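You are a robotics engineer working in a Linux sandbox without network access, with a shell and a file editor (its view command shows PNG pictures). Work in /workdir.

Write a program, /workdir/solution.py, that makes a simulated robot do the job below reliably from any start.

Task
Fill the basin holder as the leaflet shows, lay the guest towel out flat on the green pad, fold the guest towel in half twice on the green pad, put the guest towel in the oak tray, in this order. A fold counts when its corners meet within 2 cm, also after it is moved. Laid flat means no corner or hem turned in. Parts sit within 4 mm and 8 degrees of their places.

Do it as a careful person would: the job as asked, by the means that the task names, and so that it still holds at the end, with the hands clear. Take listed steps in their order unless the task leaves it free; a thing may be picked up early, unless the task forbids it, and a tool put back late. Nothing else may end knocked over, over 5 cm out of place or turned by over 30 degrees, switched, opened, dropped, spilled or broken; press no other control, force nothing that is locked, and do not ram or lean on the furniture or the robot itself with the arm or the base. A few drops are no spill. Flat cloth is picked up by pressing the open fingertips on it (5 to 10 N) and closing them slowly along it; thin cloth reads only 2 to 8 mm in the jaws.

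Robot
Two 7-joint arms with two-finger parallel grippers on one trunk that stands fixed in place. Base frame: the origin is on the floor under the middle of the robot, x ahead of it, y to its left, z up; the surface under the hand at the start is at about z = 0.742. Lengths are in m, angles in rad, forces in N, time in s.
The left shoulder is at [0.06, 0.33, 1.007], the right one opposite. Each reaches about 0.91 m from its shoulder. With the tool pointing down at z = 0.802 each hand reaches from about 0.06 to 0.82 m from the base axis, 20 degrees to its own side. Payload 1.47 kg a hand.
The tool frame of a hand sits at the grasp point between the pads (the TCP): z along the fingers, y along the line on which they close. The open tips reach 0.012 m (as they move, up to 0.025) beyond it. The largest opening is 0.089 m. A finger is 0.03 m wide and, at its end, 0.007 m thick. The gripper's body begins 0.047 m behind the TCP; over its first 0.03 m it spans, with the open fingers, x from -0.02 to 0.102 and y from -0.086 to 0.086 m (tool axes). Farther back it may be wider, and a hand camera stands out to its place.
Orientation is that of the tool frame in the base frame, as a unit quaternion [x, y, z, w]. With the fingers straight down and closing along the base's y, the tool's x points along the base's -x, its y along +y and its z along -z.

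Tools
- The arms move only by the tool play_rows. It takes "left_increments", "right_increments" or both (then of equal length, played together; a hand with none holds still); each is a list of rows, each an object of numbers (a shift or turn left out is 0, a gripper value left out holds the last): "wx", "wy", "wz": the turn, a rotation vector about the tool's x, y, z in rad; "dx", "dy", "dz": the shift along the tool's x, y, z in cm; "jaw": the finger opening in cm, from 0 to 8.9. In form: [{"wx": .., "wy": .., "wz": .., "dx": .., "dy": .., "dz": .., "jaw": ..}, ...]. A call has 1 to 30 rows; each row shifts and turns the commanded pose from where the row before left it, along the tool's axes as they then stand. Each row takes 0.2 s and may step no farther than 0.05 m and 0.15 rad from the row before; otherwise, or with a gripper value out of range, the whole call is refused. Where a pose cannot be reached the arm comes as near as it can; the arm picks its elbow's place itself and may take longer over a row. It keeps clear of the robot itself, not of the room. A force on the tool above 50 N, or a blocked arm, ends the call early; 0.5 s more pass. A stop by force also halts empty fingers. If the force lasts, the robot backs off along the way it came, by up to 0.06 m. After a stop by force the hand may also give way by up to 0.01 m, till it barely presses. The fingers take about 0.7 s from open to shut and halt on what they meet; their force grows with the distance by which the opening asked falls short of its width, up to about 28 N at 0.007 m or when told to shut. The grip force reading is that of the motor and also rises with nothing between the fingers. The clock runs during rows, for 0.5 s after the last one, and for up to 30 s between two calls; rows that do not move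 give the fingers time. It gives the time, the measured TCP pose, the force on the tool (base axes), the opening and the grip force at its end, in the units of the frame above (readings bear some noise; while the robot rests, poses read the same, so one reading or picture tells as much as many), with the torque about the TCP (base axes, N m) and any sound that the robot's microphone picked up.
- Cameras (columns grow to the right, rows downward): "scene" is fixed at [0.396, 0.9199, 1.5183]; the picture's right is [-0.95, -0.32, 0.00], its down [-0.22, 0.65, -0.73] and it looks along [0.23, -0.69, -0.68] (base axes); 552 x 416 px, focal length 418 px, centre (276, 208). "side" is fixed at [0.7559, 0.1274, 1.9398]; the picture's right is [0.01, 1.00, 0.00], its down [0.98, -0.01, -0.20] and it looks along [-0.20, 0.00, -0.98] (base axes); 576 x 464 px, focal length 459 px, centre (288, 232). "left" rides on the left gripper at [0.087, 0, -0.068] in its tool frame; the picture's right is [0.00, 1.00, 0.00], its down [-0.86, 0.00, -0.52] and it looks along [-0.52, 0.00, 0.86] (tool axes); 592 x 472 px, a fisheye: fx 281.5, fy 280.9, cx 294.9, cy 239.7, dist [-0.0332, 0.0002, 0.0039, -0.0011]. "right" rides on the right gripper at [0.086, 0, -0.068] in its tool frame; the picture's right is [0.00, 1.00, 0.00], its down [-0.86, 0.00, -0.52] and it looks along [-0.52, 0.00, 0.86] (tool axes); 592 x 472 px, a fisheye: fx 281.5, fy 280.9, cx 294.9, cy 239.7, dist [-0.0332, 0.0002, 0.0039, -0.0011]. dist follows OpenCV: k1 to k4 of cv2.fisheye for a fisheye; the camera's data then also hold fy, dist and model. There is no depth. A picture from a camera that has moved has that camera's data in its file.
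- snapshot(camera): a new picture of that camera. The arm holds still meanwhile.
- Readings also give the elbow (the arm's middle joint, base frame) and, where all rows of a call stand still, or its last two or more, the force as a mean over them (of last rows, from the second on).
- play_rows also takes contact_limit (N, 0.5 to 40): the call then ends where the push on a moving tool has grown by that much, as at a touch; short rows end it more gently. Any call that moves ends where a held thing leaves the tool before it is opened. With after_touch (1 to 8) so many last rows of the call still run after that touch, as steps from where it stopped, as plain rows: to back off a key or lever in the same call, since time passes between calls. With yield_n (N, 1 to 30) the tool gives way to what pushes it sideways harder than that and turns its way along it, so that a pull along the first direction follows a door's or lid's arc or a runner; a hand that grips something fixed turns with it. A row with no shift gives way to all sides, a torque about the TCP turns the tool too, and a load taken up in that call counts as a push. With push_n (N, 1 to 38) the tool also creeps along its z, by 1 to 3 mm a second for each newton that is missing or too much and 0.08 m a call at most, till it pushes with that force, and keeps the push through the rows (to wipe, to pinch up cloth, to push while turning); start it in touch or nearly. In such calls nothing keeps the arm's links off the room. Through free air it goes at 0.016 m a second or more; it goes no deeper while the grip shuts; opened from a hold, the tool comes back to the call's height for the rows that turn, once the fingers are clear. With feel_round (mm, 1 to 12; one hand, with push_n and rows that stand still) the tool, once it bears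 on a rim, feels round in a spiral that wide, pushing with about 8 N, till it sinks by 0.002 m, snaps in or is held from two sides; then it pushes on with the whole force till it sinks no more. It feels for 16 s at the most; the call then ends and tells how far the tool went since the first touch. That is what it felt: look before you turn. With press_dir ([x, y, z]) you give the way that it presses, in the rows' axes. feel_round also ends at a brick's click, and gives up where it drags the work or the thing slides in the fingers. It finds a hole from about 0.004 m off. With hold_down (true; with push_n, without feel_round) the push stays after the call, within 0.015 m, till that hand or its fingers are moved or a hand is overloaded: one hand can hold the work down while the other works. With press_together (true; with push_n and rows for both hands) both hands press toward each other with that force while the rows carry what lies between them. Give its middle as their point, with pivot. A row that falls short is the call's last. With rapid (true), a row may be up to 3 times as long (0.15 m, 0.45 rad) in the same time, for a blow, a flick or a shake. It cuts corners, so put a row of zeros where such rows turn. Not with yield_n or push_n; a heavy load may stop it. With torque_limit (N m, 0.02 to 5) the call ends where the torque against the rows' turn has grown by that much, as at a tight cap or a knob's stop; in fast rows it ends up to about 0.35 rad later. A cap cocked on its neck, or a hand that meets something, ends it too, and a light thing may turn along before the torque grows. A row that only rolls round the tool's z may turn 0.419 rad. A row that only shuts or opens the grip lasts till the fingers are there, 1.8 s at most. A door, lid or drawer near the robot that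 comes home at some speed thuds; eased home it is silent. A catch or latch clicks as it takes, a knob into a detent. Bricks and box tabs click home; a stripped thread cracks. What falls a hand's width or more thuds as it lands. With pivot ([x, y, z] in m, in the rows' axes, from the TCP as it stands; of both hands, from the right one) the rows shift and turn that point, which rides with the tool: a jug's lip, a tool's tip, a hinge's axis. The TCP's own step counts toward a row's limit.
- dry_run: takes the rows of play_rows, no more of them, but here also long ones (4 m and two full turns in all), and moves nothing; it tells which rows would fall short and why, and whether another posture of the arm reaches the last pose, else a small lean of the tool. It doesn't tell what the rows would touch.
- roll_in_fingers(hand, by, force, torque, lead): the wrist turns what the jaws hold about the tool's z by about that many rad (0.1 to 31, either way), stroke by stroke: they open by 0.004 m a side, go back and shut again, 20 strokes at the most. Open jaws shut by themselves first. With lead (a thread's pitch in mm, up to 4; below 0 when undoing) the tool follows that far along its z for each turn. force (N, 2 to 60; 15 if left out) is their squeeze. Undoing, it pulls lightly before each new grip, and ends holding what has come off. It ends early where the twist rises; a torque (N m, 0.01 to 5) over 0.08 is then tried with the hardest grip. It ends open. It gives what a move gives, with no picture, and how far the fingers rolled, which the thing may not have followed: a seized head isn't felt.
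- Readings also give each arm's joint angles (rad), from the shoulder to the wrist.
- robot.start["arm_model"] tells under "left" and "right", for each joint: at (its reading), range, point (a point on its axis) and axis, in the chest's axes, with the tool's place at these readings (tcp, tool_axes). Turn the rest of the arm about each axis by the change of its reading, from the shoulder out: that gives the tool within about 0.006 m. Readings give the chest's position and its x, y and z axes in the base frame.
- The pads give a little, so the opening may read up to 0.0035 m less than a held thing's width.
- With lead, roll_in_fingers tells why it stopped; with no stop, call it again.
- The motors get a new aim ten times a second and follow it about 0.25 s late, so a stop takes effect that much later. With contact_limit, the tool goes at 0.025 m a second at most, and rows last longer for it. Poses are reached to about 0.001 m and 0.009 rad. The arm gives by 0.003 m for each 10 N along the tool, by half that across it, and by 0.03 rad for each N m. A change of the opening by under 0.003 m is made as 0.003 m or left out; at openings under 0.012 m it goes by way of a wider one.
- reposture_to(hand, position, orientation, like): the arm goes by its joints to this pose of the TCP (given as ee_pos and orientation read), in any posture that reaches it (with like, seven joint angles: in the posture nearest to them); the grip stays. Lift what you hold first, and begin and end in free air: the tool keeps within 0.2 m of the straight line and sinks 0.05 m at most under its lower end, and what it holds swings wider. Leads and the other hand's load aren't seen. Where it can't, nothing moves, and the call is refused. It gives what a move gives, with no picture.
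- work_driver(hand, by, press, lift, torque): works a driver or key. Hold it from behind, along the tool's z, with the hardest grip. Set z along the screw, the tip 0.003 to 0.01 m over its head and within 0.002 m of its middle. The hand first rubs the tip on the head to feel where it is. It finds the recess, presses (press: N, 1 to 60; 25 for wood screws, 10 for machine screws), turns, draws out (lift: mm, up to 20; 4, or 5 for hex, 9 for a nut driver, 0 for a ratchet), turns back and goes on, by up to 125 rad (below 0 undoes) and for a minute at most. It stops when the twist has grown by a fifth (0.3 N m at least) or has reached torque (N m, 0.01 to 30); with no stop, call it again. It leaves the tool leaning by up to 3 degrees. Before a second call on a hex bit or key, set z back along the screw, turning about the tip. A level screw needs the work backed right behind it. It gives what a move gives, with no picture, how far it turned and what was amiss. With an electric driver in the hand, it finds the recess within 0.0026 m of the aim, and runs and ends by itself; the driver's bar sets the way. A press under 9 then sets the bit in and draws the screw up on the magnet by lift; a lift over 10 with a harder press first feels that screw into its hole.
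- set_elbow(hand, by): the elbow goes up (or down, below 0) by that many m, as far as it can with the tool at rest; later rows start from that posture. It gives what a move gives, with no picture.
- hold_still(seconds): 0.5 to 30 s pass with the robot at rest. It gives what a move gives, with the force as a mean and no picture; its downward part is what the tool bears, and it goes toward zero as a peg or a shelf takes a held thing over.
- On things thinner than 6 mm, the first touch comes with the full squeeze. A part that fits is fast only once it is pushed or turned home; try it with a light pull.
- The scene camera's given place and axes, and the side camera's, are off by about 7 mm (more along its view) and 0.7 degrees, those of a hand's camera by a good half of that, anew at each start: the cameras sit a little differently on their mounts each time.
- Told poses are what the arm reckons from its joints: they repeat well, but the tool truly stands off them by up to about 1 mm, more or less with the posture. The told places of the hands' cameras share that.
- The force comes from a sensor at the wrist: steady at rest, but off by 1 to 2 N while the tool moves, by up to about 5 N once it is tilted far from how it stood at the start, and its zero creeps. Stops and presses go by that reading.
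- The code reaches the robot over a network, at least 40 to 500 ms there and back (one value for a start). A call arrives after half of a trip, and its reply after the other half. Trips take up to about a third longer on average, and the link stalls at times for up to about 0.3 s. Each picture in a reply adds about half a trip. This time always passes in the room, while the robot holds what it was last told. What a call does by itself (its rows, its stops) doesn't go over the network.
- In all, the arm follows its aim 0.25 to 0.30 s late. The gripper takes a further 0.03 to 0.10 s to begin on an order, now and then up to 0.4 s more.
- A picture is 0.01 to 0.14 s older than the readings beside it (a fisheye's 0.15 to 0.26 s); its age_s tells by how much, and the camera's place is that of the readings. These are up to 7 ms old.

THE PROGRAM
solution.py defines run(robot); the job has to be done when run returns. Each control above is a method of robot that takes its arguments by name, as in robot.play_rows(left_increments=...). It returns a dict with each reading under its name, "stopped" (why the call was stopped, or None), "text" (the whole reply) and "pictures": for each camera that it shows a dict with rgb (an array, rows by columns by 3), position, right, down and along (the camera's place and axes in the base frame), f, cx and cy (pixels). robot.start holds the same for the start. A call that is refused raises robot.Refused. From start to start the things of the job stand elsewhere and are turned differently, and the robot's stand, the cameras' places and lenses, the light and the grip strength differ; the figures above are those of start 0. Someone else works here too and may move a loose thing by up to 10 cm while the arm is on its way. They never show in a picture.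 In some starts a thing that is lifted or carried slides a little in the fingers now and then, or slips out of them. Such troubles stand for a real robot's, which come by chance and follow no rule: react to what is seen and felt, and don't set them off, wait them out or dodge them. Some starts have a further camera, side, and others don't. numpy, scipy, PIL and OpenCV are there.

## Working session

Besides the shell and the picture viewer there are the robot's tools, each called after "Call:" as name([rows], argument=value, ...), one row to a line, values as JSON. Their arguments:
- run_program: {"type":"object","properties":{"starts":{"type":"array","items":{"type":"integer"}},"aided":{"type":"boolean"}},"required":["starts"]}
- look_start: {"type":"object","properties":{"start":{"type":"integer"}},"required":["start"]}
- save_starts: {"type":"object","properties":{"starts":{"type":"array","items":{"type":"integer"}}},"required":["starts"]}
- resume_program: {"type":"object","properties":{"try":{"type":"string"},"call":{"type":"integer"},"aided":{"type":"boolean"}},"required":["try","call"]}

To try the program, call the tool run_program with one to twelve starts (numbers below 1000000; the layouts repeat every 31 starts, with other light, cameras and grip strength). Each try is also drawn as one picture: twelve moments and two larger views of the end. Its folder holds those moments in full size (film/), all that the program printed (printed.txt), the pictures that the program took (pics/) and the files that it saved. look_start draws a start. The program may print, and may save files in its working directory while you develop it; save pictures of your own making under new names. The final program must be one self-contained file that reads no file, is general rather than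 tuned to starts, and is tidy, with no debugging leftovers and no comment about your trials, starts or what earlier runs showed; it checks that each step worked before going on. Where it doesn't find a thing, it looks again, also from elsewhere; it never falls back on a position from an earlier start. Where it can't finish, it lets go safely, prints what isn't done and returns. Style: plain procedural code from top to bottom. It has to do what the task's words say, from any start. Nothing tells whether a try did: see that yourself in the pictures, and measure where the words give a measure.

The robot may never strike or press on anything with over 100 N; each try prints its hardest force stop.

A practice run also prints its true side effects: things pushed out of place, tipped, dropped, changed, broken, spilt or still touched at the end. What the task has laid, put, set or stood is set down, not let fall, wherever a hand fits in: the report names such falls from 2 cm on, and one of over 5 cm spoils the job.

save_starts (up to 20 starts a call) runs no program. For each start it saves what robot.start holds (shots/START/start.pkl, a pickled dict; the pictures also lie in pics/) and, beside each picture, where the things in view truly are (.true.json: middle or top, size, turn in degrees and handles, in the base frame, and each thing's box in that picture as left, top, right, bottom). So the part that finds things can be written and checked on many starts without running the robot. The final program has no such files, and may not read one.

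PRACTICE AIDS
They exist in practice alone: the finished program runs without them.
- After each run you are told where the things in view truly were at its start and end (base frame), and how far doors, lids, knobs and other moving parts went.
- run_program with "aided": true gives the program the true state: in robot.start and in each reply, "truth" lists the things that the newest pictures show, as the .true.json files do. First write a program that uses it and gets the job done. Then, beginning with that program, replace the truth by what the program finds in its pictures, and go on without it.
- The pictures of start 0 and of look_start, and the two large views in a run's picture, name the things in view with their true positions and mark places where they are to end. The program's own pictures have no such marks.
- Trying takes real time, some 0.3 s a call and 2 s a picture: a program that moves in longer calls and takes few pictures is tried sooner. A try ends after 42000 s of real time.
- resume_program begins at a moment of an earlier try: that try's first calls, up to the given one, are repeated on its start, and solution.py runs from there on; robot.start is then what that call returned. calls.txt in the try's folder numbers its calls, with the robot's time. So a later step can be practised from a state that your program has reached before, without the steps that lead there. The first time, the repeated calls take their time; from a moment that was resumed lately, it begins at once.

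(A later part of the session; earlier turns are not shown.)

View /workdir/runs/028_start352/film.png

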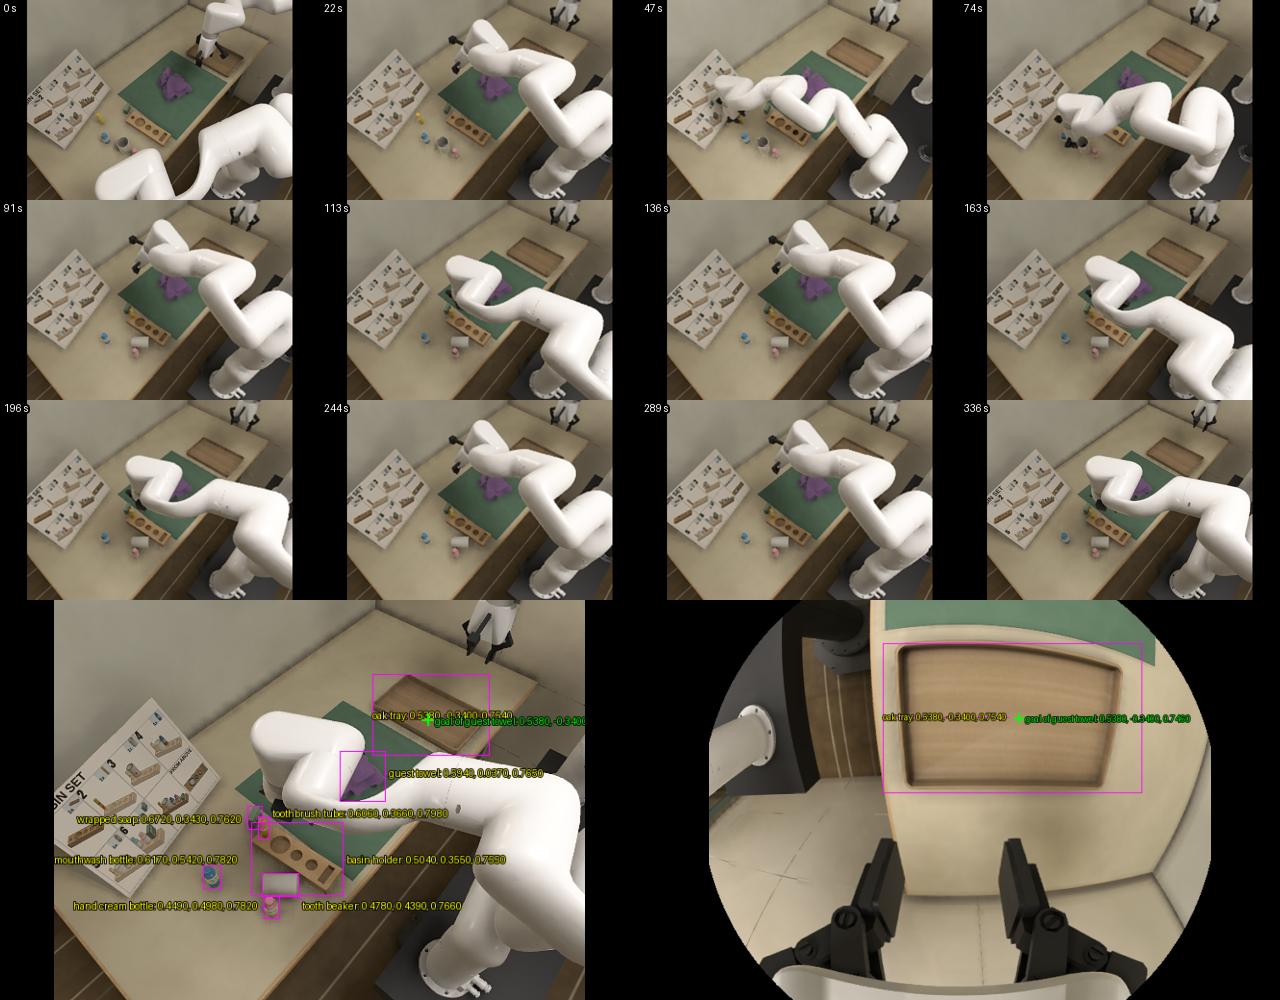

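```bash
cd /workdir; sed -n '1,111p;140,147p;182,520p' dev/p3_holder.py | grep -v "#DBG"
```

```text
# ---------------------------------------------------------------- planning grips

OVER_ALL = TABLE_Z + 0.122  # above every part, in the holder or not
OVER_HOLDER = TABLE_Z + 0.047
WIDE = 0.088


def hand_points(width):
    """Points on the hand's outside in the tool frame, at this opening."""
    tip, half = tip_reach(width), width / 2
    fingers = [(x, side * (half + y), tip - back) for x in (-0.016, 0, 0.016) for side in (1, -1)
               for y, back in ((0, 0), (0.008, 0), (0, 0.02), (0.014, 0.02), (0.026, 0.04), (0.041, 0.058))]
    body = [(x, y, -0.047) for x in np.linspace(-0.02, 0.102, 8)
            for y in np.linspace(-1, 1, 9) * (half + 0.041 if x < 0.03 else 0.05)]
    wrist = [(*(0.048 * heading(angle)), z) for angle in np.arange(12) * np.pi / 6 for z in (-0.08, -0.12, -0.16, -0.2, -0.25)]
    return np.array(fingers + body + wrist)


def clearance(points, *but):
    """How far these points keep from all things but those named."""
    return min([gap_to(name, frame, points).min() for name, frame in known["frames"].items() if name not in but] + [1.0])


def best_pose(names, point, yaws, pitch, width, depth, facing=None):
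    """The cheapest pose at this pitch that has the point so deep between the pads, and its cost; None if there is none.

    It keeps clear of all but the things named. Poses with the camera turned away from the place facing cost more."""
    best, least = None, np.inf
    for yaw in yaws:
        axes = tool(yaw, pitch)
        tcp = point - depth * axes[:, 2]
        roll = abs(roll_of("left", tcp, axes))
        if roll < 2.85 and in_reach("left", tcp, axes) and in_reach("left", tcp + 0.125 * UP, axes):
            points = placed((tcp, axes), hand_points(width))
            room = clearance(points, *names)
            cost = 0.03 * roll + 40 * max(0, 0.012 - room) + 0.5 * abs(pitch)
            cost += 0 if facing is None else max(0, heading(yaw) @ (point - facing)[:2])
            if room > 0.002 and points[:, 2].min() > level_at(point) and cost < least:
                best, least = (tcp, axes), cost
    return best, least


def grip_yaws(name, frame, narrow):
    """The turns of the hand in which it can hold a standing part."""
    if "rings" in THINGS[name]:
        return np.arange(24) * np.pi / 12
    return bearing(frame[1][:, 0]) + narrow * np.pi / 2 + np.array([0, np.pi])


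def grip_ways(name, goal, narrow):
    """The ways to bring a part into the frame goal: the hand's turns and its pitch at first, and the same at last."""
    frame, pitches = known["frames"][name], np.r_[0, np.arange(-0.3, 1.2, 0.1)]
    if not lies(frame):
        return [(grip_yaws(name, frame, narrow), pitch, grip_yaws(name, goal, narrow), pitch) for pitch in pitches]
    top = bearing(frame[1][:, 2])
    if lies(goal):
        return [([top + turn], pitch, [bearing(goal[1][:, 2]) + turn], pitch) for pitch in pitches for turn in (0, np.pi)]
    return [([top + turn], pitch, grip_yaws(name, goal, narrow), pitch + np.pi / 2 - turn)
            for turn, pitch in ((0, -0.35), (0, -0.5), (np.pi, 0.8), (np.pi, 0.95))]


def plan_move(name, goal, tips=False, narrow=False):
    """The poses for taking a part and for leaving it in the frame goal, and its width; or None.

    With tips it is held by its top between the fingertips; with narrow, by its narrow way."""
    thing, frame = THINGS[name], known["frames"][name]
    thickness, width, length = thing["size"]
    width = thickness if narrow else width
    height, depth = (length - 0.009, 0.016) if tips else (thing["grip"], 0.01)
    if lies(frame):
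        height = length / 2 if lies(goal) else min(height, length - 0.014)
    best, least = None, np.inf
    for yaws, pitch, last_yaws, last_pitch in grip_ways(name, goal, narrow):
        deep = max(depth, lies(frame) * (0.025 + (0.016 * abs(np.sin(pitch)) + 0.001 - thickness / 2) / np.cos(pitch)))
        take, cost = best_pose([name], placed(frame, height * UP), yaws, pitch, width + 0.02, deep)
        if cost < least and deep < 0.03:
            leave, more = best_pose([name], placed(goal, height * UP), last_yaws, last_pitch, width + 0.012, deep,
                                    known["frames"][HOLDER][0])
            if cost + more < least and inverse("left", *leave) is not None:
                best, least = (take, leave, width), cost + more
    return best


def seat_of(name):
    holder = known["frames"][HOLDER]
    return placed(holder, [THINGS[name]["socket"], 0, SOCKET_FLOOR]), holder[1]


def free_places(name, reach=0.52):
    """Bare places near the holder and at about this reach, the best first."""
    room = ndimage.distance_transform_edt(known["bare"]) * CELL
    for other, frame in known["frames"].items():
        if other != name:
            room = np.minimum(room, gap_to(other, frame, on_z(CELLS, TABLE_Z + 0.01)))
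    step = np.abs((np.abs(pad_local(CELLS)) - PAD_HALF).max(-1))
    merit = np.minimum(room, 0.08) - 0.1 * np.abs(np.linalg.norm(CELLS - shoulder("left")[:2], axis=-1) - reach)
    merit -= 0.03 * np.linalg.norm(CELLS - known["frames"][HOLDER][0][:2], axis=-1) + (step < 0.04) + (room < 0.04)
    places = []
    while len(places) < 12 and (not places or merit.max() > -0.5):
        places.append(CELLS[np.unravel_index(merit.argmax(), merit.shape)])
        merit[np.linalg.norm(CELLS - places[-1], axis=-1) < 0.05] = -9
    return places


# ---------------------------------------------------------------- finding the holder and the parts

def hover(point, axes, extra=0.0):
    """The pose straight over this one with the whole hand above all parts."""
    return point + UP * max(0.0, OVER_ALL + extra - placed((point, axes), hand_points(0.05))[:, 2].min()), axes




def holder_view():
    """Look at the holder across its length, so that no part in it hides another."""
    middle, axes = known["frames"][HOLDER]
    return close_view(*leaning("left", at(middle, OVER_ALL - 0.02), easy_yaw("left", middle, bearing(axes[:, 1]))))


def take_stock(views=()):
    """Find the holder and the parts, looking again from elsewhere for those that are missed."""
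    cells, views = cells_near(pad_point(0.03, 0.36), 0.43), list(views)
    for turn in range(3):
        views += side_views(turn) if turn or not views else []
        map_table(views)
        if HOLDER not in known["frames"] or track(HOLDER, views, 0.4) is None:
            holder = locate(HOLDER, views, cells)
            if holder is None:
                continue
            note(HOLDER, holder)
        known["seated"] = [name for name in PARTS if is_seated(name, views)]
        for name in PARTS:
            known["frames"].pop(name, None)
            frame = seat_of(name) if name in known["seated"] else locate(name, views, cells)
            if name in known["seated"] or frame and gap_to(HOLDER, known["frames"][HOLDER], frame[0] + 0.01 * UP) > -0.005:
                note(name, frame)
        if all(name in known["frames"] for name in PARTS):
            return
    if HOLDER not in known["frames"]:
        raise Trouble("the holder was not found")


# ---------------------------------------------------------------- filling the holder

def take_part(name, goal, **way):
    """Look at a part from close by and grip it. Gives the tool axes for leaving it in the frame goal."""
    for _ in range(4):
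        plan = plan_move(name, goal, **way)
        if plan is None:
            raise Trouble("there is no way to grip the %s" % name)
        (point, axes), leave, width = plan
        before, view = known["frames"][name], close_view(point, axes)
        off = track(name, [view])
        if off is None:
            raise Trouble("the %s is no longer where it was" % name)
        if off < 0.006:
            break
    else:
        raise Trouble("the %s does not stay in its place" % name)
    frame = known["frames"][name]
    point, axes = placed(frame, within(before, point)), frame[1] @ before[1].T @ axes
    go({"left": [hover(point, axes)]}, jaw=min(WIDE, width + 0.02), speed=0.12, rest=1)
    go({"left": [at(point, min(aimed("left")[2], point[2] + 0.04))]}, speed=0.1)
    if not move({"left": [point]}, contact_limit=6.0) and aimed("left")[2] > point[2] + 0.004:
        raise Trouble("the fingers met something on their way to the %s" % name)
    set_jaws(["left"], 0.0)
    if not -0.005 - 0.01 * ("label" in THINGS[name] and "rings" in THINGS[name]) < opening("left") - width < 0.004:
        raise Trouble("the fingers missed the %s" % name)
    known["held"] = dict(name=name, width=opening("left") + 0.001, offset=within(pose("left"), frame[0]) * [1, 0, 1],
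                         turn=axes.T @ frame[1], leave=leave[1])
    del known["frames"][name]
    return leave[1]


def still_held():
    return "held" in known and opening("left") > 0.6 * known["held"]["width"]


def check_grip():
    """Make sure that the part is still held as it was gripped. One that has slid down to its cap hangs lower."""
    held = known["held"]
    if not still_held():
        raise Trouble("the %s slipped out of the fingers" % held["name"])
    if opening("left") < held["width"] - 0.006:
        held.update(width=opening("left") + 0.001, offset=held["offset"] - 0.045 * pose("left")[1][2])
        raise Trouble("the %s slid down in the fingers" % held["name"])


def pose_for(foot, axes):
    """The hand's pose with these axes that has the held part's foot at this point."""
    return foot - axes @ known["held"]["offset"], axes


def carry_over(xy, axes):
    """Lift the held part no higher than the things on its way ask for, and bring its foot over this place."""
    name, (point, now) = known["held"]["name"], known["aim"]["left"]
    if lies(held_frame()):
        go({"left": [at(point, OVER_ALL + 0.09)]}, speed=0.1)
        go({"left": [pose_for(at(xy, OVER_ALL + 0.03), axes)]}, speed=0.15, rest=3)
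        return
    start = held_frame((point, now))[0]
    end = pose_for(at(xy, start[2]), axes)
    turn = roll_of("left", *end) + outward("left", end[0]) - roll_of("left", point, now) - outward("left", point)
    radius, height = THINGS[name]["size"][1] / 2, THINGS[name]["size"][2]
    outside = np.concatenate([ring(radius, z, np.arange(12) * np.pi / 6)[0] for z in (0, height / 2, height)])
    for z in (OVER_HOLDER, TABLE_Z + 0.065, TABLE_Z + 0.1, OVER_ALL):
        way = [pose_for(at(start[:2] + share * (xy - start[:2]), z), spin(share * turn * UP) @ now)
               for share in np.linspace(0, 1, 25)]
        rooms = [clearance(np.r_[placed(stop, hand_points(known["held"]["width"])), placed(held_frame(stop), outside)])
                 for stop in way]
        if min(rooms) > max(0.006, min(0.013, 0.9 * rooms[0], 0.9 * rooms[-1])):
            break
    go({"left": [at(point, way[0][0][2])]}, speed=0.07)
    go({"left": way[6:-1:6] + [pose_for(at(xy, z), axes)]}, speed=0.15, ease=True, rest=3)
    check_grip()


def lower_till_touch(z, limit):
    """Lower the held part till it bears on something, its foot no farther than to z. Tells whether it does."""
    move({"left": [aimed("left", (z - held_frame()[0][2]) * UP)]}, speed=0.02, contact_limit=limit)
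    return "changed by as much" in (known["reply"]["stopped"] or "")


def open_and_rise():
    """Let go of the part that stands in place, and lift the hand off it."""
    set_jaws(["left"], min(WIDE, known.pop("held")["width"] + 0.012))
    go({"left": [aimed("left", 0.025 * UP)]}, speed=0.06)
    rise(["left"])


def set_down(foot, axes):
    """Leave the held part on a free place."""
    carry_over(foot[:2], axes)
    go({"left": [pose_for(foot + 0.03 * UP, axes)]}, speed=0.1)
    lower_till_touch(foot[2] - 0.035, 3.0)
    open_and_rise()


def aim_at_socket(name, axes):
    """Bring the held part's foot just over its socket by sight. The tool axes are given in the holder's frame."""
    for _ in range(4):
        off = track(HOLDER, [look("left")])
        if off is None:
            raise Trouble("the holder is no longer where it was")
        seat, holder_axes = seat_of(name)
        if off > 0.008:
            carry_over(seat[:2], holder_axes @ axes)
            continue
        z = held_frame()[0][2]
        go({"left": [pose_for(at(seat, level), holder_axes @ axes) for level in (z, OVER_HOLDER)]}, speed=0.08, rest=3)
        check_grip()
        if z < TABLE_Z + 0.07:
            return
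    raise Trouble("the holder does not stay in its place")


def insert(name, axes):
    """Carry the held part over its socket, and push it home."""
    carry_over(seat_of(name)[0][:2], axes)
    axes = known["frames"][HOLDER][1].T @ axes
    for twist in (0.0, 0.035, -0.035):
        aim_at_socket(name, spin(twist * UP) @ axes)
        floor = seat_of(name)[0][2]
        lower_till_touch(floor - 0.008, 6.0)
        if held_frame()[0][2] > floor + 0.011 and still_held():
            play({"left": [{"dz": 0.0}] * 10}, push_n=8.0, feel_round=4.0, press_dir=(-pose("left")[1][2]).tolist())
            known["aim"]["left"] = pose("left")
        if floor + 0.002 < held_frame()[0][2] < floor + 0.017 and still_held():
            lower_till_touch(floor - 0.006, 8.0)
        if not still_held() or held_frame()[0][2] < floor + 0.015:
            open_and_rise()
            return
        go({"left": [aimed("left", 0.015 * UP)]}, speed=0.04, rest=3)
    raise Trouble("the %s does not go into its socket" % name)


def move_aside(name):
    """Bring a part to where it can be gripped for its socket: it lies, or it is hemmed in or far away."""
    if lies(known["frames"][name]):
        moves = [(upright(xy, outward("left", xy)), {}) for xy in free_places(name, 0.62)]
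        moves += [(fallen(name, xy, outward("left", xy) + turn), {}) for xy in free_places(name) for turn in (1.8, -1.8)]
    else:
        moves = [(upright(xy, outward("left", xy)), dict(tips=tips, narrow=narrow))
                 for tips in (False, True) for narrow in (False, True) for xy in free_places(name)]
    for goal, way in moves:
        if plan_move(name, goal, **way):
            set_down(goal[0], take_part(name, goal, **way))
            return
    raise Trouble("there is no way to grip the %s" % name)


def put_in_holder(name):
    """One try at bringing a part into its socket, or at least to where it can be gripped for that."""
    if name not in known["frames"]:
        raise Trouble("the %s was not found" % name)
    if lies(known["frames"][name]) or plan_move(name, seat_of(name)) is None:
        move_aside(name)
        take_stock()
        return
    insert(name, take_part(name, seat_of(name)))
    known["seated"].append(name)
    note(name, seat_of(name))
    views = [holder_view()]
    if track(HOLDER, views) is None or not is_seated(name, views):
        raise Trouble("the %s is not seen in its socket" % name)


def free_the_hand():
    """After a mishap: set down what the left hand still holds, or else open it and lift it."""
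    known["aim"]["left"] = pose("left")
    if still_held():
        held = known["held"]
        xy = free_places(held["name"])[0]
        axes = tool(outward("left", xy), np.arcsin(held["leave"][2, 0]))
        set_down(at(xy, level_at(xy) + lies((None, axes @ held["turn"])) * THINGS[held["name"]]["size"][0] / 2), axes)
    else:
        known.pop("held", None)
        set_jaws(["left"], min(WIDE, opening("left") + 0.012))
    rise(["left"])


def fill_holder(views=()):
    """Look at the holder, and put the parts that it lacks in their sockets in the leaflet's order."""
    take_stock(views)
    mishap = False
    for _ in range(18):
        try:
            if mishap:
                free_the_hand()
                take_stock()
            missing, mishap = [name for name in PARTS if name not in known["seated"]], False
            if not missing:
                return
            put_in_holder(missing[0])
        except Trouble as trouble:
            print("Trying again, as", trouble)
            mishap = True
    raise Trouble("not all parts could be put in the holder")


# ---------------------------------------------------------------- making room on the pad

def holder_side():
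    """How far to the left of the pad's middle the holder begins."""
    length, width, _ = THINGS[HOLDER]["size"]
    corners = [(a * length / 2, b * width / 2, 0) for a in (1, -1) for b in (1, -1)]
    return pad_local(placed(known["frames"][HOLDER], corners))[:, 1].min()


def holder_grip():
    """The pose that has the holder's end between the pads."""
    frame = known["frames"][HOLDER]
    yaws = bearing(frame[1][:, 0]) + np.array([0, np.pi])
    grips = [best_pose([HOLDER, SOAP], placed(frame, [0.108, 0, 0.027]), [yaw], pitch, WIDE, 0.002)
             for yaw in yaws for pitch in np.arange(-0.3, 0.8, 0.1)]
    for grip, _ in sorted(grips, key=lambda result: result[1]):
        if grip and inverse("left", *grip) is not None:
            return grip
    raise Trouble("there is no way to grip the holder")


def slide_holder(shift):
    """Grip the holder and slide it by this much."""
    before, grip = known["frames"][HOLDER], holder_grip()
    if (track(HOLDER, [close_view(*grip)]) or 1.0) > 0.012:
        raise Trouble("the holder is no longer where it was")
    frame = known["frames"][HOLDER]
    point, axes = placed(frame, within(before, grip[0])), frame[1] @ before[1].T @ grip[1]
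    go({"left": [hover(point, axes), point + 0.04 * UP]}, speed=0.1)
    go({"left": [point]}, contact_limit=6.0)
    set_jaws(["left"], 0.0)
    if abs(opening("left") - THINGS[HOLDER]["size"][1]) < 0.005:
        known["slid"] = True
        move({"left": [point + 0.0015 * UP, point + at(shift, 0.0015), point + at(shift, 0)]}, speed=0.02, contact_limit=20.0)
        note(HOLDER, (frame[0] + at(pose("left")[0] - point, 0), frame[1]))
    set_jaws(["left"], WIDE)
    rise(["left"])


def shift_off_pad():
    """The shift of the holder that leaves the towel room on the pad."""
    return max(0.0, 0.238 - holder_side()) * pad_axes()[:, 1]


def shift_home():
    """The shift that brings the holder back to its place."""
    return (known["home"][0] - known["frames"][HOLDER][0])[:2]


def settle_holder(wanted_shift, slack):
    """Slide the holder till the shift that is still wanted is within slack, and see that it is still full."""
    for _ in range(4):
        fill_holder()
        if np.linalg.norm(wanted_shift()) <= slack:
            return
        try:
            slide_holder(wanted_shift())
        except Trouble as trouble:
            print("Trying again, as", trouble)
            free_the_hand()
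    raise Trouble("the holder could not be slid to its place")
```

```bash
cd /workdir; ls; ls dev; wc -l solution.py dev/p*.py
```

```text
__pycache__
dev
pics
runs
shots
solution.py
start0
v
b.sh
b12.sh
bias.py
build.sh
col.py
common.py
cv_data.py
cv_data2.py
cv_show.py
cv_show2.py
cv_test.py
cv_two.py
dbg.py
e1.py
e10.py
e11.py
e12.py
e2.py
e3.py
e4.py
e5.py
e6.py
e6lib.py
e7.py
e8.py
e9.py
final_v1.txt
final_v2.txt
hmap.py
judge.py
leaf.py
lg.sh
lib0.py
lint.py
map.py
maps.py
maps.sh
mkres.py
mont.py
off.py
old2_p4_towel.txt
old3_p3_holder.txt
old3_p4_towel.txt
old4_p3_holder.txt
old4_p4_towel.txt
old5_p3_see.txt
old5_p4_towel.txt
old5_p5_main.txt
old_p3_holder.txt
old_p3_see.txt
old_p4_towel.txt
ov.py
p0_head.py
p1_motion.py
p2_camera.py
p3_holder.py
p3_see.py
p4_towel.py
p5_main.py
r026.txt
r027.txt
r028.txt
rect.py
res.py
seq.py
show.py
stages.py
stair.py
sum.sh
t_cal.py
t_cal2.py
t_high.py
t_high2.py
t_new1.py
t_new2.py
t_pic.py
t_pk.py
t_plan.py
t_rim.py
t_see.py
t_see2.py
t_spill.py
t_stag.py
t_stag2.py
t_stag3.py
t_tray.py
t_tray2.py
t_tray3.py
tab.py
tow.py
var.py
  1925 solution.py
    56 dev/p0_head.py
   228 dev/p1_motion.py
   179 dev/p2_camera.py
   477 dev/p3_holder.py
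   288 dev/p3_see.py
   688 dev/p4_towel.py
    61 dev/p5_main.py
  3902 total
```

```bash
cd /workdir; cat dev/p0_head.py dev/p1_motion.py dev/p2_camera.py
```

```text
"""Fill the basin holder, lay the guest towel flat, fold it twice and put it in the oak tray."""
import itertools

import cv2
import numpy as np
from scipy import ndimage
from scipy.optimize import least_squares
from scipy.spatial.transform import Rotation

HANDS = ("left", "right")
OTHER = {"left": "right", "right": "left"}
SIDE = {"left": 1.0, "right": -1.0}
UP = np.array([0.0, 0.0, 1.0])

# Sizes of the things, in m.
TABLE_Z = 0.740
PAD_Z = 0.742
TRAY_FLOOR = 0.746
PAD_HALF = np.array([0.225, 0.255])
TOWEL_LONG, TOWEL_SHORT, LAYER = 0.437, 0.277, 0.006
STRIP, PACKET = 0.145, 0.222  # the towel's width after the first fold, and its length after the second

# The rigid things, in frames at the middle of their feet, with z up and x along the holder.
#   size: along x, y and z.  rings: radius and height of the foot, of the body's upper end and of the top.
#   tint: red and blue against the pad's green, and how far they may stray.  label: the heights of a pale band.
#   socket, bore: its place along the holder and that hole's size.  grip: where the pads hold it, over its foot.
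#   mouth: the inner edge of the tray's rim, which shows more sharply than the outer one.
HOLDER, BEAKER, SOAP, TRAY = "basin holder", "tooth beaker", "wrapped soap", "oak tray"
BOTTLE = dict(size=(0.03, 0.03, 0.083), rings=((0.015, 0.002), (0.015, 0.058), (0.01, 0.083)), label=(0.024, 0.05),
              bore=0.0317, grip=0.05)
WOOD = (0.44, -0.16, 0.13, 0.17)
THINGS = {
    "toothbrush tube": dict(size=(0.02, 0.02, 0.1), rings=((0.009, 0.002), (0.0096, 0.096), (0.0096, 0.097)),
                            tint=(0.38, -0.75, 0.16, 0.5), label=(0.06, 0.064), socket=-0.1028, bore=0.0198, grip=0.07),
    BEAKER: dict(size=(0.056, 0.056, 0.085), rings=((0.026, 0.002), (0.028, 0.085), (0.026, 0.085)),
                 tint=(0.265, 0.12, 0.06, 0.065), socket=-0.0518, bore=0.0538, grip=0.062),
    "mouthwash bottle": dict(BOTTLE, tint=(-0.2, 0.38, 0.25, 0.18), socket=0.0021),
    "hand cream bottle": dict(BOTTLE, tint=(0.53, 0.2, 0.16, 0.12), socket=0.05),
    SOAP: dict(size=(0.018, 0.05, 0.045), tint=(0.09, -0.01, 0.065, 0.1), label=(0.023, 0.04), socket=0.0962,
               bore=(0.0196, 0.0515), grip=0.04),
    HOLDER: dict(size=(0.243, 0.072, 0.03), tint=WOOD),
    TRAY: dict(size=(0.33, 0.215, 0.028), tint=WOOD, mouth=(0.32, 0.205, 0.028)),
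}
PARTS = list(THINGS)[:5]  # in the leaflet's order
SOCKET_FLOOR = 0.009

PATIENCE = 2000.0  # the time in s after which the towel is given up

# What the program has learnt so far: the last readings, the commanded poses, the things' places.
known = {}


class Trouble(Exception):
    """A step did not work."""


# ---------------------------------------------------------------- geometry

def unit(v):
    v = np.asarray(v, float)
    return v / (np.linalg.norm(v) + 1e-12)


def wrap(angle):
    return (angle + np.pi) % (2 * np.pi) - np.pi


def bearing(v):
    return np.arctan2(v[1], v[0])


def heading(angle):
    return np.array([np.cos(angle), np.sin(angle)])


def across(v):
    """The level vector a quarter turn to the left of v."""
    return np.array([-v[1], v[0]])


def at(xy, z):
    return np.array([xy[0], xy[1], z], float)


def spin(vector):
    return Rotation.from_rotvec(np.asarray(vector, float)).as_matrix()


def turn_between(a, b):
    return Rotation.from_matrix(a.T @ b).as_rotvec()


def tool(yaw, lean=0.0, towards=None):
    """Tool axes: fingers down, camera on the side of yaw, the tips leaning to the bearing given."""
    c, s = np.cos(yaw), np.sin(yaw)
    towards = yaw if towards is None else towards
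    return spin(-lean * at(across(heading(towards)), 0)) @ np.array([[c, s, 0], [s, -c, 0], [0, 0, -1.0]])


def tip_reach(opening):
    """How far the fingertips stand beyond the TCP at this opening."""
    return np.sqrt(0.055 ** 2 - (opening / 2 - 0.009) ** 2) - 0.030


# ---------------------------------------------------------------- the arms

def shoulder(hand):
    return known["chest"] + known["chest_axes"] @ known["model"][hand]["point"][0]


def outward(hand, point):
    return bearing(np.asarray(point)[:2] - shoulder(hand)[:2])


def stretch_of(hand, point, axes):
    """How far from the shoulder the wrist has to be for this pose; the arm spans 0.649 m."""
    wrist = point - 0.247 * axes[:, 2] - shoulder(hand)
    along = wrist @ axes[:, 2]
    return np.hypot(along, np.linalg.norm(wrist - along * axes[:, 2]) - 0.076)


def in_reach(hand, point, axes):
    return stretch_of(hand, point, axes) < 0.636


def leaning(hand, point, yaw, least=0.0):
    """The pose at this point that leans outward no more than the reach asks for."""
    for lean in np.arange(least, 1.4, 0.04):
        axes = tool(yaw, lean, outward(hand, point))
        if stretch_of(hand, point, axes) < 0.62:
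            break
    return np.asarray(point, float), axes


def easy_yaw(hand, point, yaw):
    """Of yaw and its opposite, the one with the last joint nearer to the middle of its range."""
    out = outward(hand, point)
    return out + wrap(2 * (yaw - out)) / 2


def forward(hand, joints):
    """The TCP, the tool axes, and the joints' points and axes at these joint angles."""
    model = known["model"][hand]
    turn, shift, points, axes = known["chest_axes"], known["chest"], [], []
    for point, axis, angle in zip(np.array(model["point"]), model["axis"], np.subtract(joints, model["at"])):
        points.append(turn @ point + shift)
        axes.append(turn @ unit(axis))
        step = spin(unit(axis) * angle)
        shift, turn = shift + turn @ (point - step @ point), turn @ step
    return turn @ model["tcp"] + shift, turn @ np.array(model["tool_axes"]).T, np.array(points), np.array(axes)


def inverse(hand, point, axes, joints=None):
    """Joint angles for a pose, elbow up unless others are given to begin from; None if out of reach."""
    model = known["model"][hand]
    low, high = np.array(model["range"]).T
    if joints is None:
        out = outward(hand, point)
        joints = np.array([out * model["axis"][0][2], 0.2, 0, 1.6, 0, 1.3, SIDE[hand] * wrap(bearing(axes[:, 0]) - out)])
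    for _ in range(60):
        tcp, now, points, pivots = forward(hand, joints)
        miss = np.r_[point - tcp, 0.3 * now @ turn_between(now, axes)]
        if np.linalg.norm(miss) < 5e-4:
            return joints
        slope = np.r_[np.cross(pivots, tcp - points).T, 0.3 * pivots.T]
        step = slope.T @ np.linalg.solve(slope @ slope.T + 1e-4 * np.eye(6), miss)
        joints = np.clip(joints + step * min(1, 0.3 / np.abs(step).max()), low + 0.05, high - 0.05)
    return None


def pose(hand):
    reply = known["reply"]
    return np.array(reply[hand + "_ee_pos"], float), Rotation.from_quat(reply[hand + "_orientation"]).as_matrix()


def opening(hand):
    return known["reply"][hand + "_opening"]


def call(control, **arguments):
    try:
        reply = getattr(known["robot"], control)(**arguments)
    except known["robot"].Refused as refusal:
        raise Trouble("%s was refused: %s" % (control, refusal)) from None
    if "left_ee_pos" in reply:
        known["reply"] = reply
    dbg_reply(control, reply)  #DBG
    return reply


def rows_along(poses, costs, count, ease):
    """So many rows that lead through the poses; costs is the running length of the way in rows."""
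    share = np.arange(1, count + 1) / count
    if ease:
        share = share - 0.6 * np.sin(2 * np.pi * share) / (2 * np.pi)
    rows, (point, axes) = [], poses[0]
    for cost in share * costs[-1]:
        leg = min(np.searchsorted(costs, cost, "right"), len(poses) - 1)
        part = (cost - costs[leg - 1]) / (costs[leg] - costs[leg - 1])
        (p0, a0), (p1, a1) = poses[leg - 1], poses[leg]
        next_point, next_axes = p0 + part * (p1 - p0), a0 @ spin(part * turn_between(a0, a1))
        values = np.r_[100 * axes.T @ (next_point - point), turn_between(axes, next_axes)]
        rows.append(dict(zip(("dx", "dy", "dz", "wx", "wy", "wz"), values.tolist())))
        point, axes = next_point, next_axes
    return rows


def play(rows, **options):
    """Play each hand's rows together. Tells whether they all ran."""
    for first in range(0, len(next(iter(rows.values()))), 30):
        reply = call("play_rows", **{hand + "_increments": part[first:first + 30] for hand, part in rows.items()}, **options)
        if reply["stopped"] or "out of reach" in reply["text"]:
            known["aim"].update({hand: pose(hand) for hand in rows})
            return False
    return True


def roll_of(hand, point, axes):
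    """About the last joint's angle in this pose: 0 with the camera on the far side."""
    out = outward(hand, point)
    upright = Rotation.align_vectors([-UP], [axes[:, 2]])[0].as_matrix() @ axes
    return wrap(bearing(upright[:, 0]) - out)


def move(ways, speed=0.24, jaw=None, ease=False, rest=0, **options):
    """Lead each hand through its way, a list of points or (point, axes). Tells whether they all arrived."""
    plans = {}
    for hand, way in ways.items():
        poses = [known["aim"][hand]]
        for stop in way:
            stop = stop if isinstance(stop, tuple) else (np.asarray(stop, float), poses[-1][1])
            rolls = roll_of(hand, *poses[-1]), roll_of(hand, *stop)
            if abs(rolls[0] - rolls[1]) > 2.2:
                middle = (poses[-1][0] + stop[0]) / 2
                poses.append(leaning(hand, middle, outward(hand, middle) + np.mean(rolls)))
            poses.append(stop)
        legs = [max(np.linalg.norm(b[0] - a[0]) / (0.2 * speed), np.linalg.norm(turn_between(a[1], b[1])) / 0.145, 1e-6)
                for a, b in zip(poses, poses[1:])]
        plans[hand] = poses, np.r_[0, np.cumsum(legs)]
    count = int(np.ceil(max(costs[-1] for _, costs in plans.values()) * (1.6 if ease else 1)))
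    rows = {hand: rows_along(*plan, count, ease) + [{"dz": 0.0}] * rest for hand, plan in plans.items()}
    if jaw is not None:
        for hand in rows:
            rows[hand][0]["jaw"] = 100.0 * jaw
    if not play(rows, **options):
        return False
    for hand, (poses, _) in plans.items():
        astray = np.linalg.norm(pose(hand)[0] - poses[-1][0]) > 0.012
        known["aim"][hand] = pose(hand) if astray else poses[-1]
    return True


def go(ways, **options):
    """A move that has to arrive."""
    if not move(ways, **options):
        raise Trouble("a move was cut short: %s" % (known["reply"]["stopped"] or "out of reach"))


def aimed(hand, shift=0.0):
    return known["aim"][hand][0] + shift


def set_jaws(hands, width):
    play({hand: [{"jaw": 100.0 * width}] for hand in hands})


def reposture(hand, point, axes):
    """Go to a pose by the joints, elbow up."""
    joints = inverse(hand, point, axes)
    if joints is None:
        raise Trouble("no posture for the %s arm" % hand)
    call("reposture_to", hand=hand, position=np.asarray(point, float).tolist(),
         orientation=Rotation.from_matrix(axes).as_quat().tolist(), like=joints.tolist())
    known["aim"][hand] = pose(hand)


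def wake(robot):
    start = robot.start
    known.clear()
    known.update(robot=robot, reply=start, model=start["arm_model"], chest=np.array(start["chest position"], float),
                 chest_axes=np.array(start["chest axes"], float).T, mount={}, tint={}, frames={}, seated=[], slid=False)
    known["aim"] = {hand: pose(hand) for hand in HANDS}


# ---------------------------------------------------------------- the hand cameras

def view_of(hand, picture):
    """A hand's picture with its colours as logs of red and blue over green, and the parts free of the gripper."""
    rgb = picture["rgb"].astype(np.float32)
    logs = np.log(cv2.GaussianBlur(rgb, (0, 0), 0.8) + 2)
    view = dict(picture, hand=hand, rgb=rgb, light=logs[..., 1], tint=logs[..., [0, 2]] - logs[..., 1:2])
    rows, columns = np.indices(rgb.shape[:2])
    inside = np.hypot(columns - view["cx"], rows - view["cy"]) < 1.02 * view["f"]
    body = rows > view["cy"] + 0.55 * view["f"]
    dark = (rgb.max(-1) < 62) & (rows > view["cy"]) & (np.abs(view["tint"]).max(-1) < 0.3)
    fingers = ndimage.binary_propagation(body, mask=body | ndimage.binary_opening(dark, iterations=2))
    fingers = cv2.morphologyEx(fingers.astype(np.uint8), cv2.MORPH_CLOSE, np.ones((11, 11), np.uint8))
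    view["free"] = inside & (cv2.dilate(fingers, np.ones((9, 9), np.uint8)) == 0)
    green = view["free"] & (view["tint"][..., 0] < -0.09) & (view["tint"][..., 1] < -0.05) & (view["light"] > 4.2)
    if green.sum() > 8000 or hand not in known["tint"]:
        known["tint"][hand] = np.median(view["tint"][green], axis=0) if green.any() else np.array([-0.21, -0.25])
    view["red"], view["blue"] = np.moveaxis(view["tint"] - known["tint"][hand], -1, 0).astype(np.float32)
    return view


def look(hand):
    return view_of(hand, call("snapshot", camera=hand)["pictures"][hand])


def camera_pose(view, mount=None):
    """The camera's place and axes, with its mount's error taken out."""
    mount = known["mount"].get(view["hand"], np.zeros(6)) if mount is None else mount
    axes = np.array([view["right"], view["down"], view["along"]], float).T
    return view["position"] + axes @ mount[:3], axes @ spin(mount[3:])


def bend(view, angle):
    k = view["dist"]
    return angle * (1 + angle ** 2 * (k[0] + angle ** 2 * (k[1] + angle ** 2 * (k[2] + angle ** 2 * k[3]))))


def project(view, points):
    """The pixels of points in the base frame."""
    origin, axes = camera_pose(view)
    x, y, z = np.moveaxis((np.asarray(points, float) - origin) @ axes, -1, 0)
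    radius = np.hypot(x, y) + 1e-12
    scale = bend(view, np.minimum(np.arctan2(radius, z), 1.6)) / radius
    return np.stack([view["cx"] + view["f"] * scale * x, view["cy"] + view["fy"] * scale * y], -1)


def rays(view, pixels, mount=None):
    """The camera's place and the directions in which it sees these pixels."""
    origin, axes = camera_pose(view, mount)
    pixels = np.asarray(pixels, float)
    x, y = (pixels[..., 0] - view["cx"]) / view["f"], (pixels[..., 1] - view["cy"]) / view["fy"]
    radius = np.hypot(x, y) + 1e-12
    angle = radius
    for _ in range(6):
        angle = angle + radius - bend(view, angle)
    return origin, np.stack([np.sin(angle) * x / radius, np.sin(angle) * y / radius, np.cos(angle)], -1) @ axes.T


def on_level(view, pixels, z, mount=None):
    """Where the pixels' rays meet the level z, as x and y."""
    origin, ways = rays(view, pixels, mount)
    return origin[:2] + ways[..., :2] * (z - origin[2]) / np.minimum(ways[..., 2:], -1e-3)


def sample(image, pixels):
    """An image's values at a two-dimensional array of pixels."""
    return cv2.remap(image.astype(np.float32), pixels.astype(np.float32), None, cv2.INTER_LINEAR)


def on_z(xy, z):
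    return np.concatenate([xy, np.broadcast_to(z, np.shape(xy)[:-1])[..., None]], -1)


def largest(mask):
    labels, count = ndimage.label(mask)
    return labels == 1 + np.argmax(np.bincount(labels.ravel())[1:]) if count else np.zeros(mask.shape, bool)


def pad_colour(view):
    return view["free"] & (np.abs(view["red"]) < 0.13) & (np.abs(view["blue"]) < 0.13)


def table_colour(view):
    return view["free"] & (np.abs(view["red"] - 0.3) < 0.06) & (np.abs(view["blue"] - 0.02) < 0.06)


# ---------------------------------------------------------------- the pad, and the cameras' mounts

def pad_axes(pad=None):
    yaw = (known["pad"] if pad is None else pad)[2]
    return np.array([heading(yaw), across(heading(yaw))]).T


def pad_point(x, y):
    """The point x beyond and y to the left of the pad's middle."""
    return known["pad"][:2] + pad_axes() @ [x, y]


def pad_local(xy):
    return (np.asarray(xy)[..., :2] - known["pad"][:2]) @ pad_axes()


def rough_pad(views):
    """The pad's middle and turn from the green in these views, or None."""
    grid = np.moveaxis(np.mgrid[0.15:1.15:0.004, -0.6:0.6:0.004], 0, -1)
    green = np.zeros(grid.shape[:2], bool)
    for view in views:
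        green |= sample(pad_colour(view), project(view, on_z(grid, PAD_Z))) > 0.5
    green = largest(ndimage.binary_opening(green, np.ones((7, 7))))
    if green.sum() < 5000:
        return None
    middle, size, degrees = cv2.minAreaRect(grid[green].astype(np.float32))
    if np.abs(np.sort(size) - 2 * PAD_HALF).max() > 0.05:
        return None
    return np.r_[middle, wrap(4 * np.radians(degrees)) / 4]


def pad_edge_pixels(view, width):
    """Pixels on the pad's edges, sought within width of where they should be, and each edge's normal."""
    offsets = np.linspace(-width, width, 41)
    spots, normals = [], []
    for normal in np.array([[1.0, 0], [-1, 0], [0, 1], [0, -1]]):
        reach = np.abs(across(normal)) @ PAD_HALF - 0.02
        for along in np.arange(-reach, reach, 0.008):
            spots.append(normal * PAD_HALF + along * across(normal))
            normals.append(normal)
    spots, normals = np.array(spots), np.array(normals)
    lines = known["pad"][:2] + (spots[:, None] + offsets[:, None] * normals[:, None]) @ pad_axes().T
    pixels = project(view, on_z(lines, PAD_Z))
    redness = sample(view["rgb"][..., 0], pixels)
    inner, outer = redness[:, :4].mean(1), redness[:, -4:].mean(1)
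    good = (sample(pad_colour(view), pixels)[:, :4].min(1) > 0.9) & (sample(view["free"], pixels).min(1) > 0.9)
    good &= (sample(view["red"], pixels)[:, -3] > 0.22) & (sample(view["blue"], pixels)[:, -3] < 0.15) & (outer > 1.3 * inner)
    share = (redness - inner[:, None]) / (outer - inner + 1e-6)[:, None]
    after = np.clip(np.argmax(share > 0.5, axis=1), 1, 40)
    each = np.arange(len(spots))
    part = (0.5 - share[each, after - 1]) / (share[each, after] - share[each, after - 1] + 1e-9)
    found = pixels[each, after - 1] + np.clip(part, 0, 1)[:, None] * (pixels[each, after] - pixels[each, after - 1])
    return found[good], normals[good]


def calibrate(views):
    """Fit the pad's place and the errors of the cameras' mounts to the pad's edges in these views."""
    def misses(values):
        out = [values[3:15] / np.tile([0.004] * 3 + [0.007] * 3, 2)]
        for view, (pixels, normals) in zip(views, edges):
            mount = values[3:9] if view["hand"] == "left" else values[9:15]
            seen = on_level(view, pixels, PAD_Z, mount)
            distance = np.linalg.norm(on_z(seen, PAD_Z) - view["position"], axis=1)
            local = (seen - values[:2]) @ pad_axes(values)
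            beyond = (local * normals).sum(1) - np.abs(normals) @ PAD_HALF
            out.append(beyond / distance ** 2 * (view["position"][2] - PAD_Z) * view["f"])
        return np.concatenate(out)

    values = np.r_[known["pad"], np.zeros(12)]
    for width in (0.022, 0.012, 0.01):
        edges = [pad_edge_pixels(view, width) for view in views]
        values = least_squares(misses, values, loss="soft_l1", f_scale=0.5, x_scale=0.003).x
        known["pad"], known["mount"] = values[:3], {"left": values[3:9], "right": values[9:15]}
    dbg("calibrated", np.round(values * 1000, 1).tolist(), [len(e[0]) for e in edges], np.median(np.abs(misses(values))))  #DBG


def find_pad():
    """Look at the pad with both hands from several sides, and give those views."""
    views = [view_of(hand, known["robot"].start["pictures"][hand]) for hand in HANDS]
    reposture("left", np.array([0.45, 0.30, 1.06]), tool(-0.5))
    reposture("right", np.array([0.45, -0.20, 1.06]), tool(0.4))
    for left, right in (((0.50, 0.16), (0.50, -0.16)), ((0.58, 0.28), (0.58, -0.04)), ((0.58, 0.04), (0.58, -0.28))):
        go({"left": [leaning("left", at(left, 1.06), 0.0, 0.2)], "right": [leaning("right", at(right, 1.06), 0.0, 0.2)]}, rest=1)
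        views += [look(hand) for hand in HANDS]
        known["pad"] = rough_pad(views)
        if known["pad"] is not None:
            break
    else:
        raise Trouble("the green pad was not found")
    go({hand: [leaning(hand, at(pad_point(-0.06, SIDE[hand] * 0.2), 0.97), -SIDE[hand] * np.pi / 2)] for hand in HANDS}, rest=1)
    return views + [look(hand) for hand in HANDS]
```

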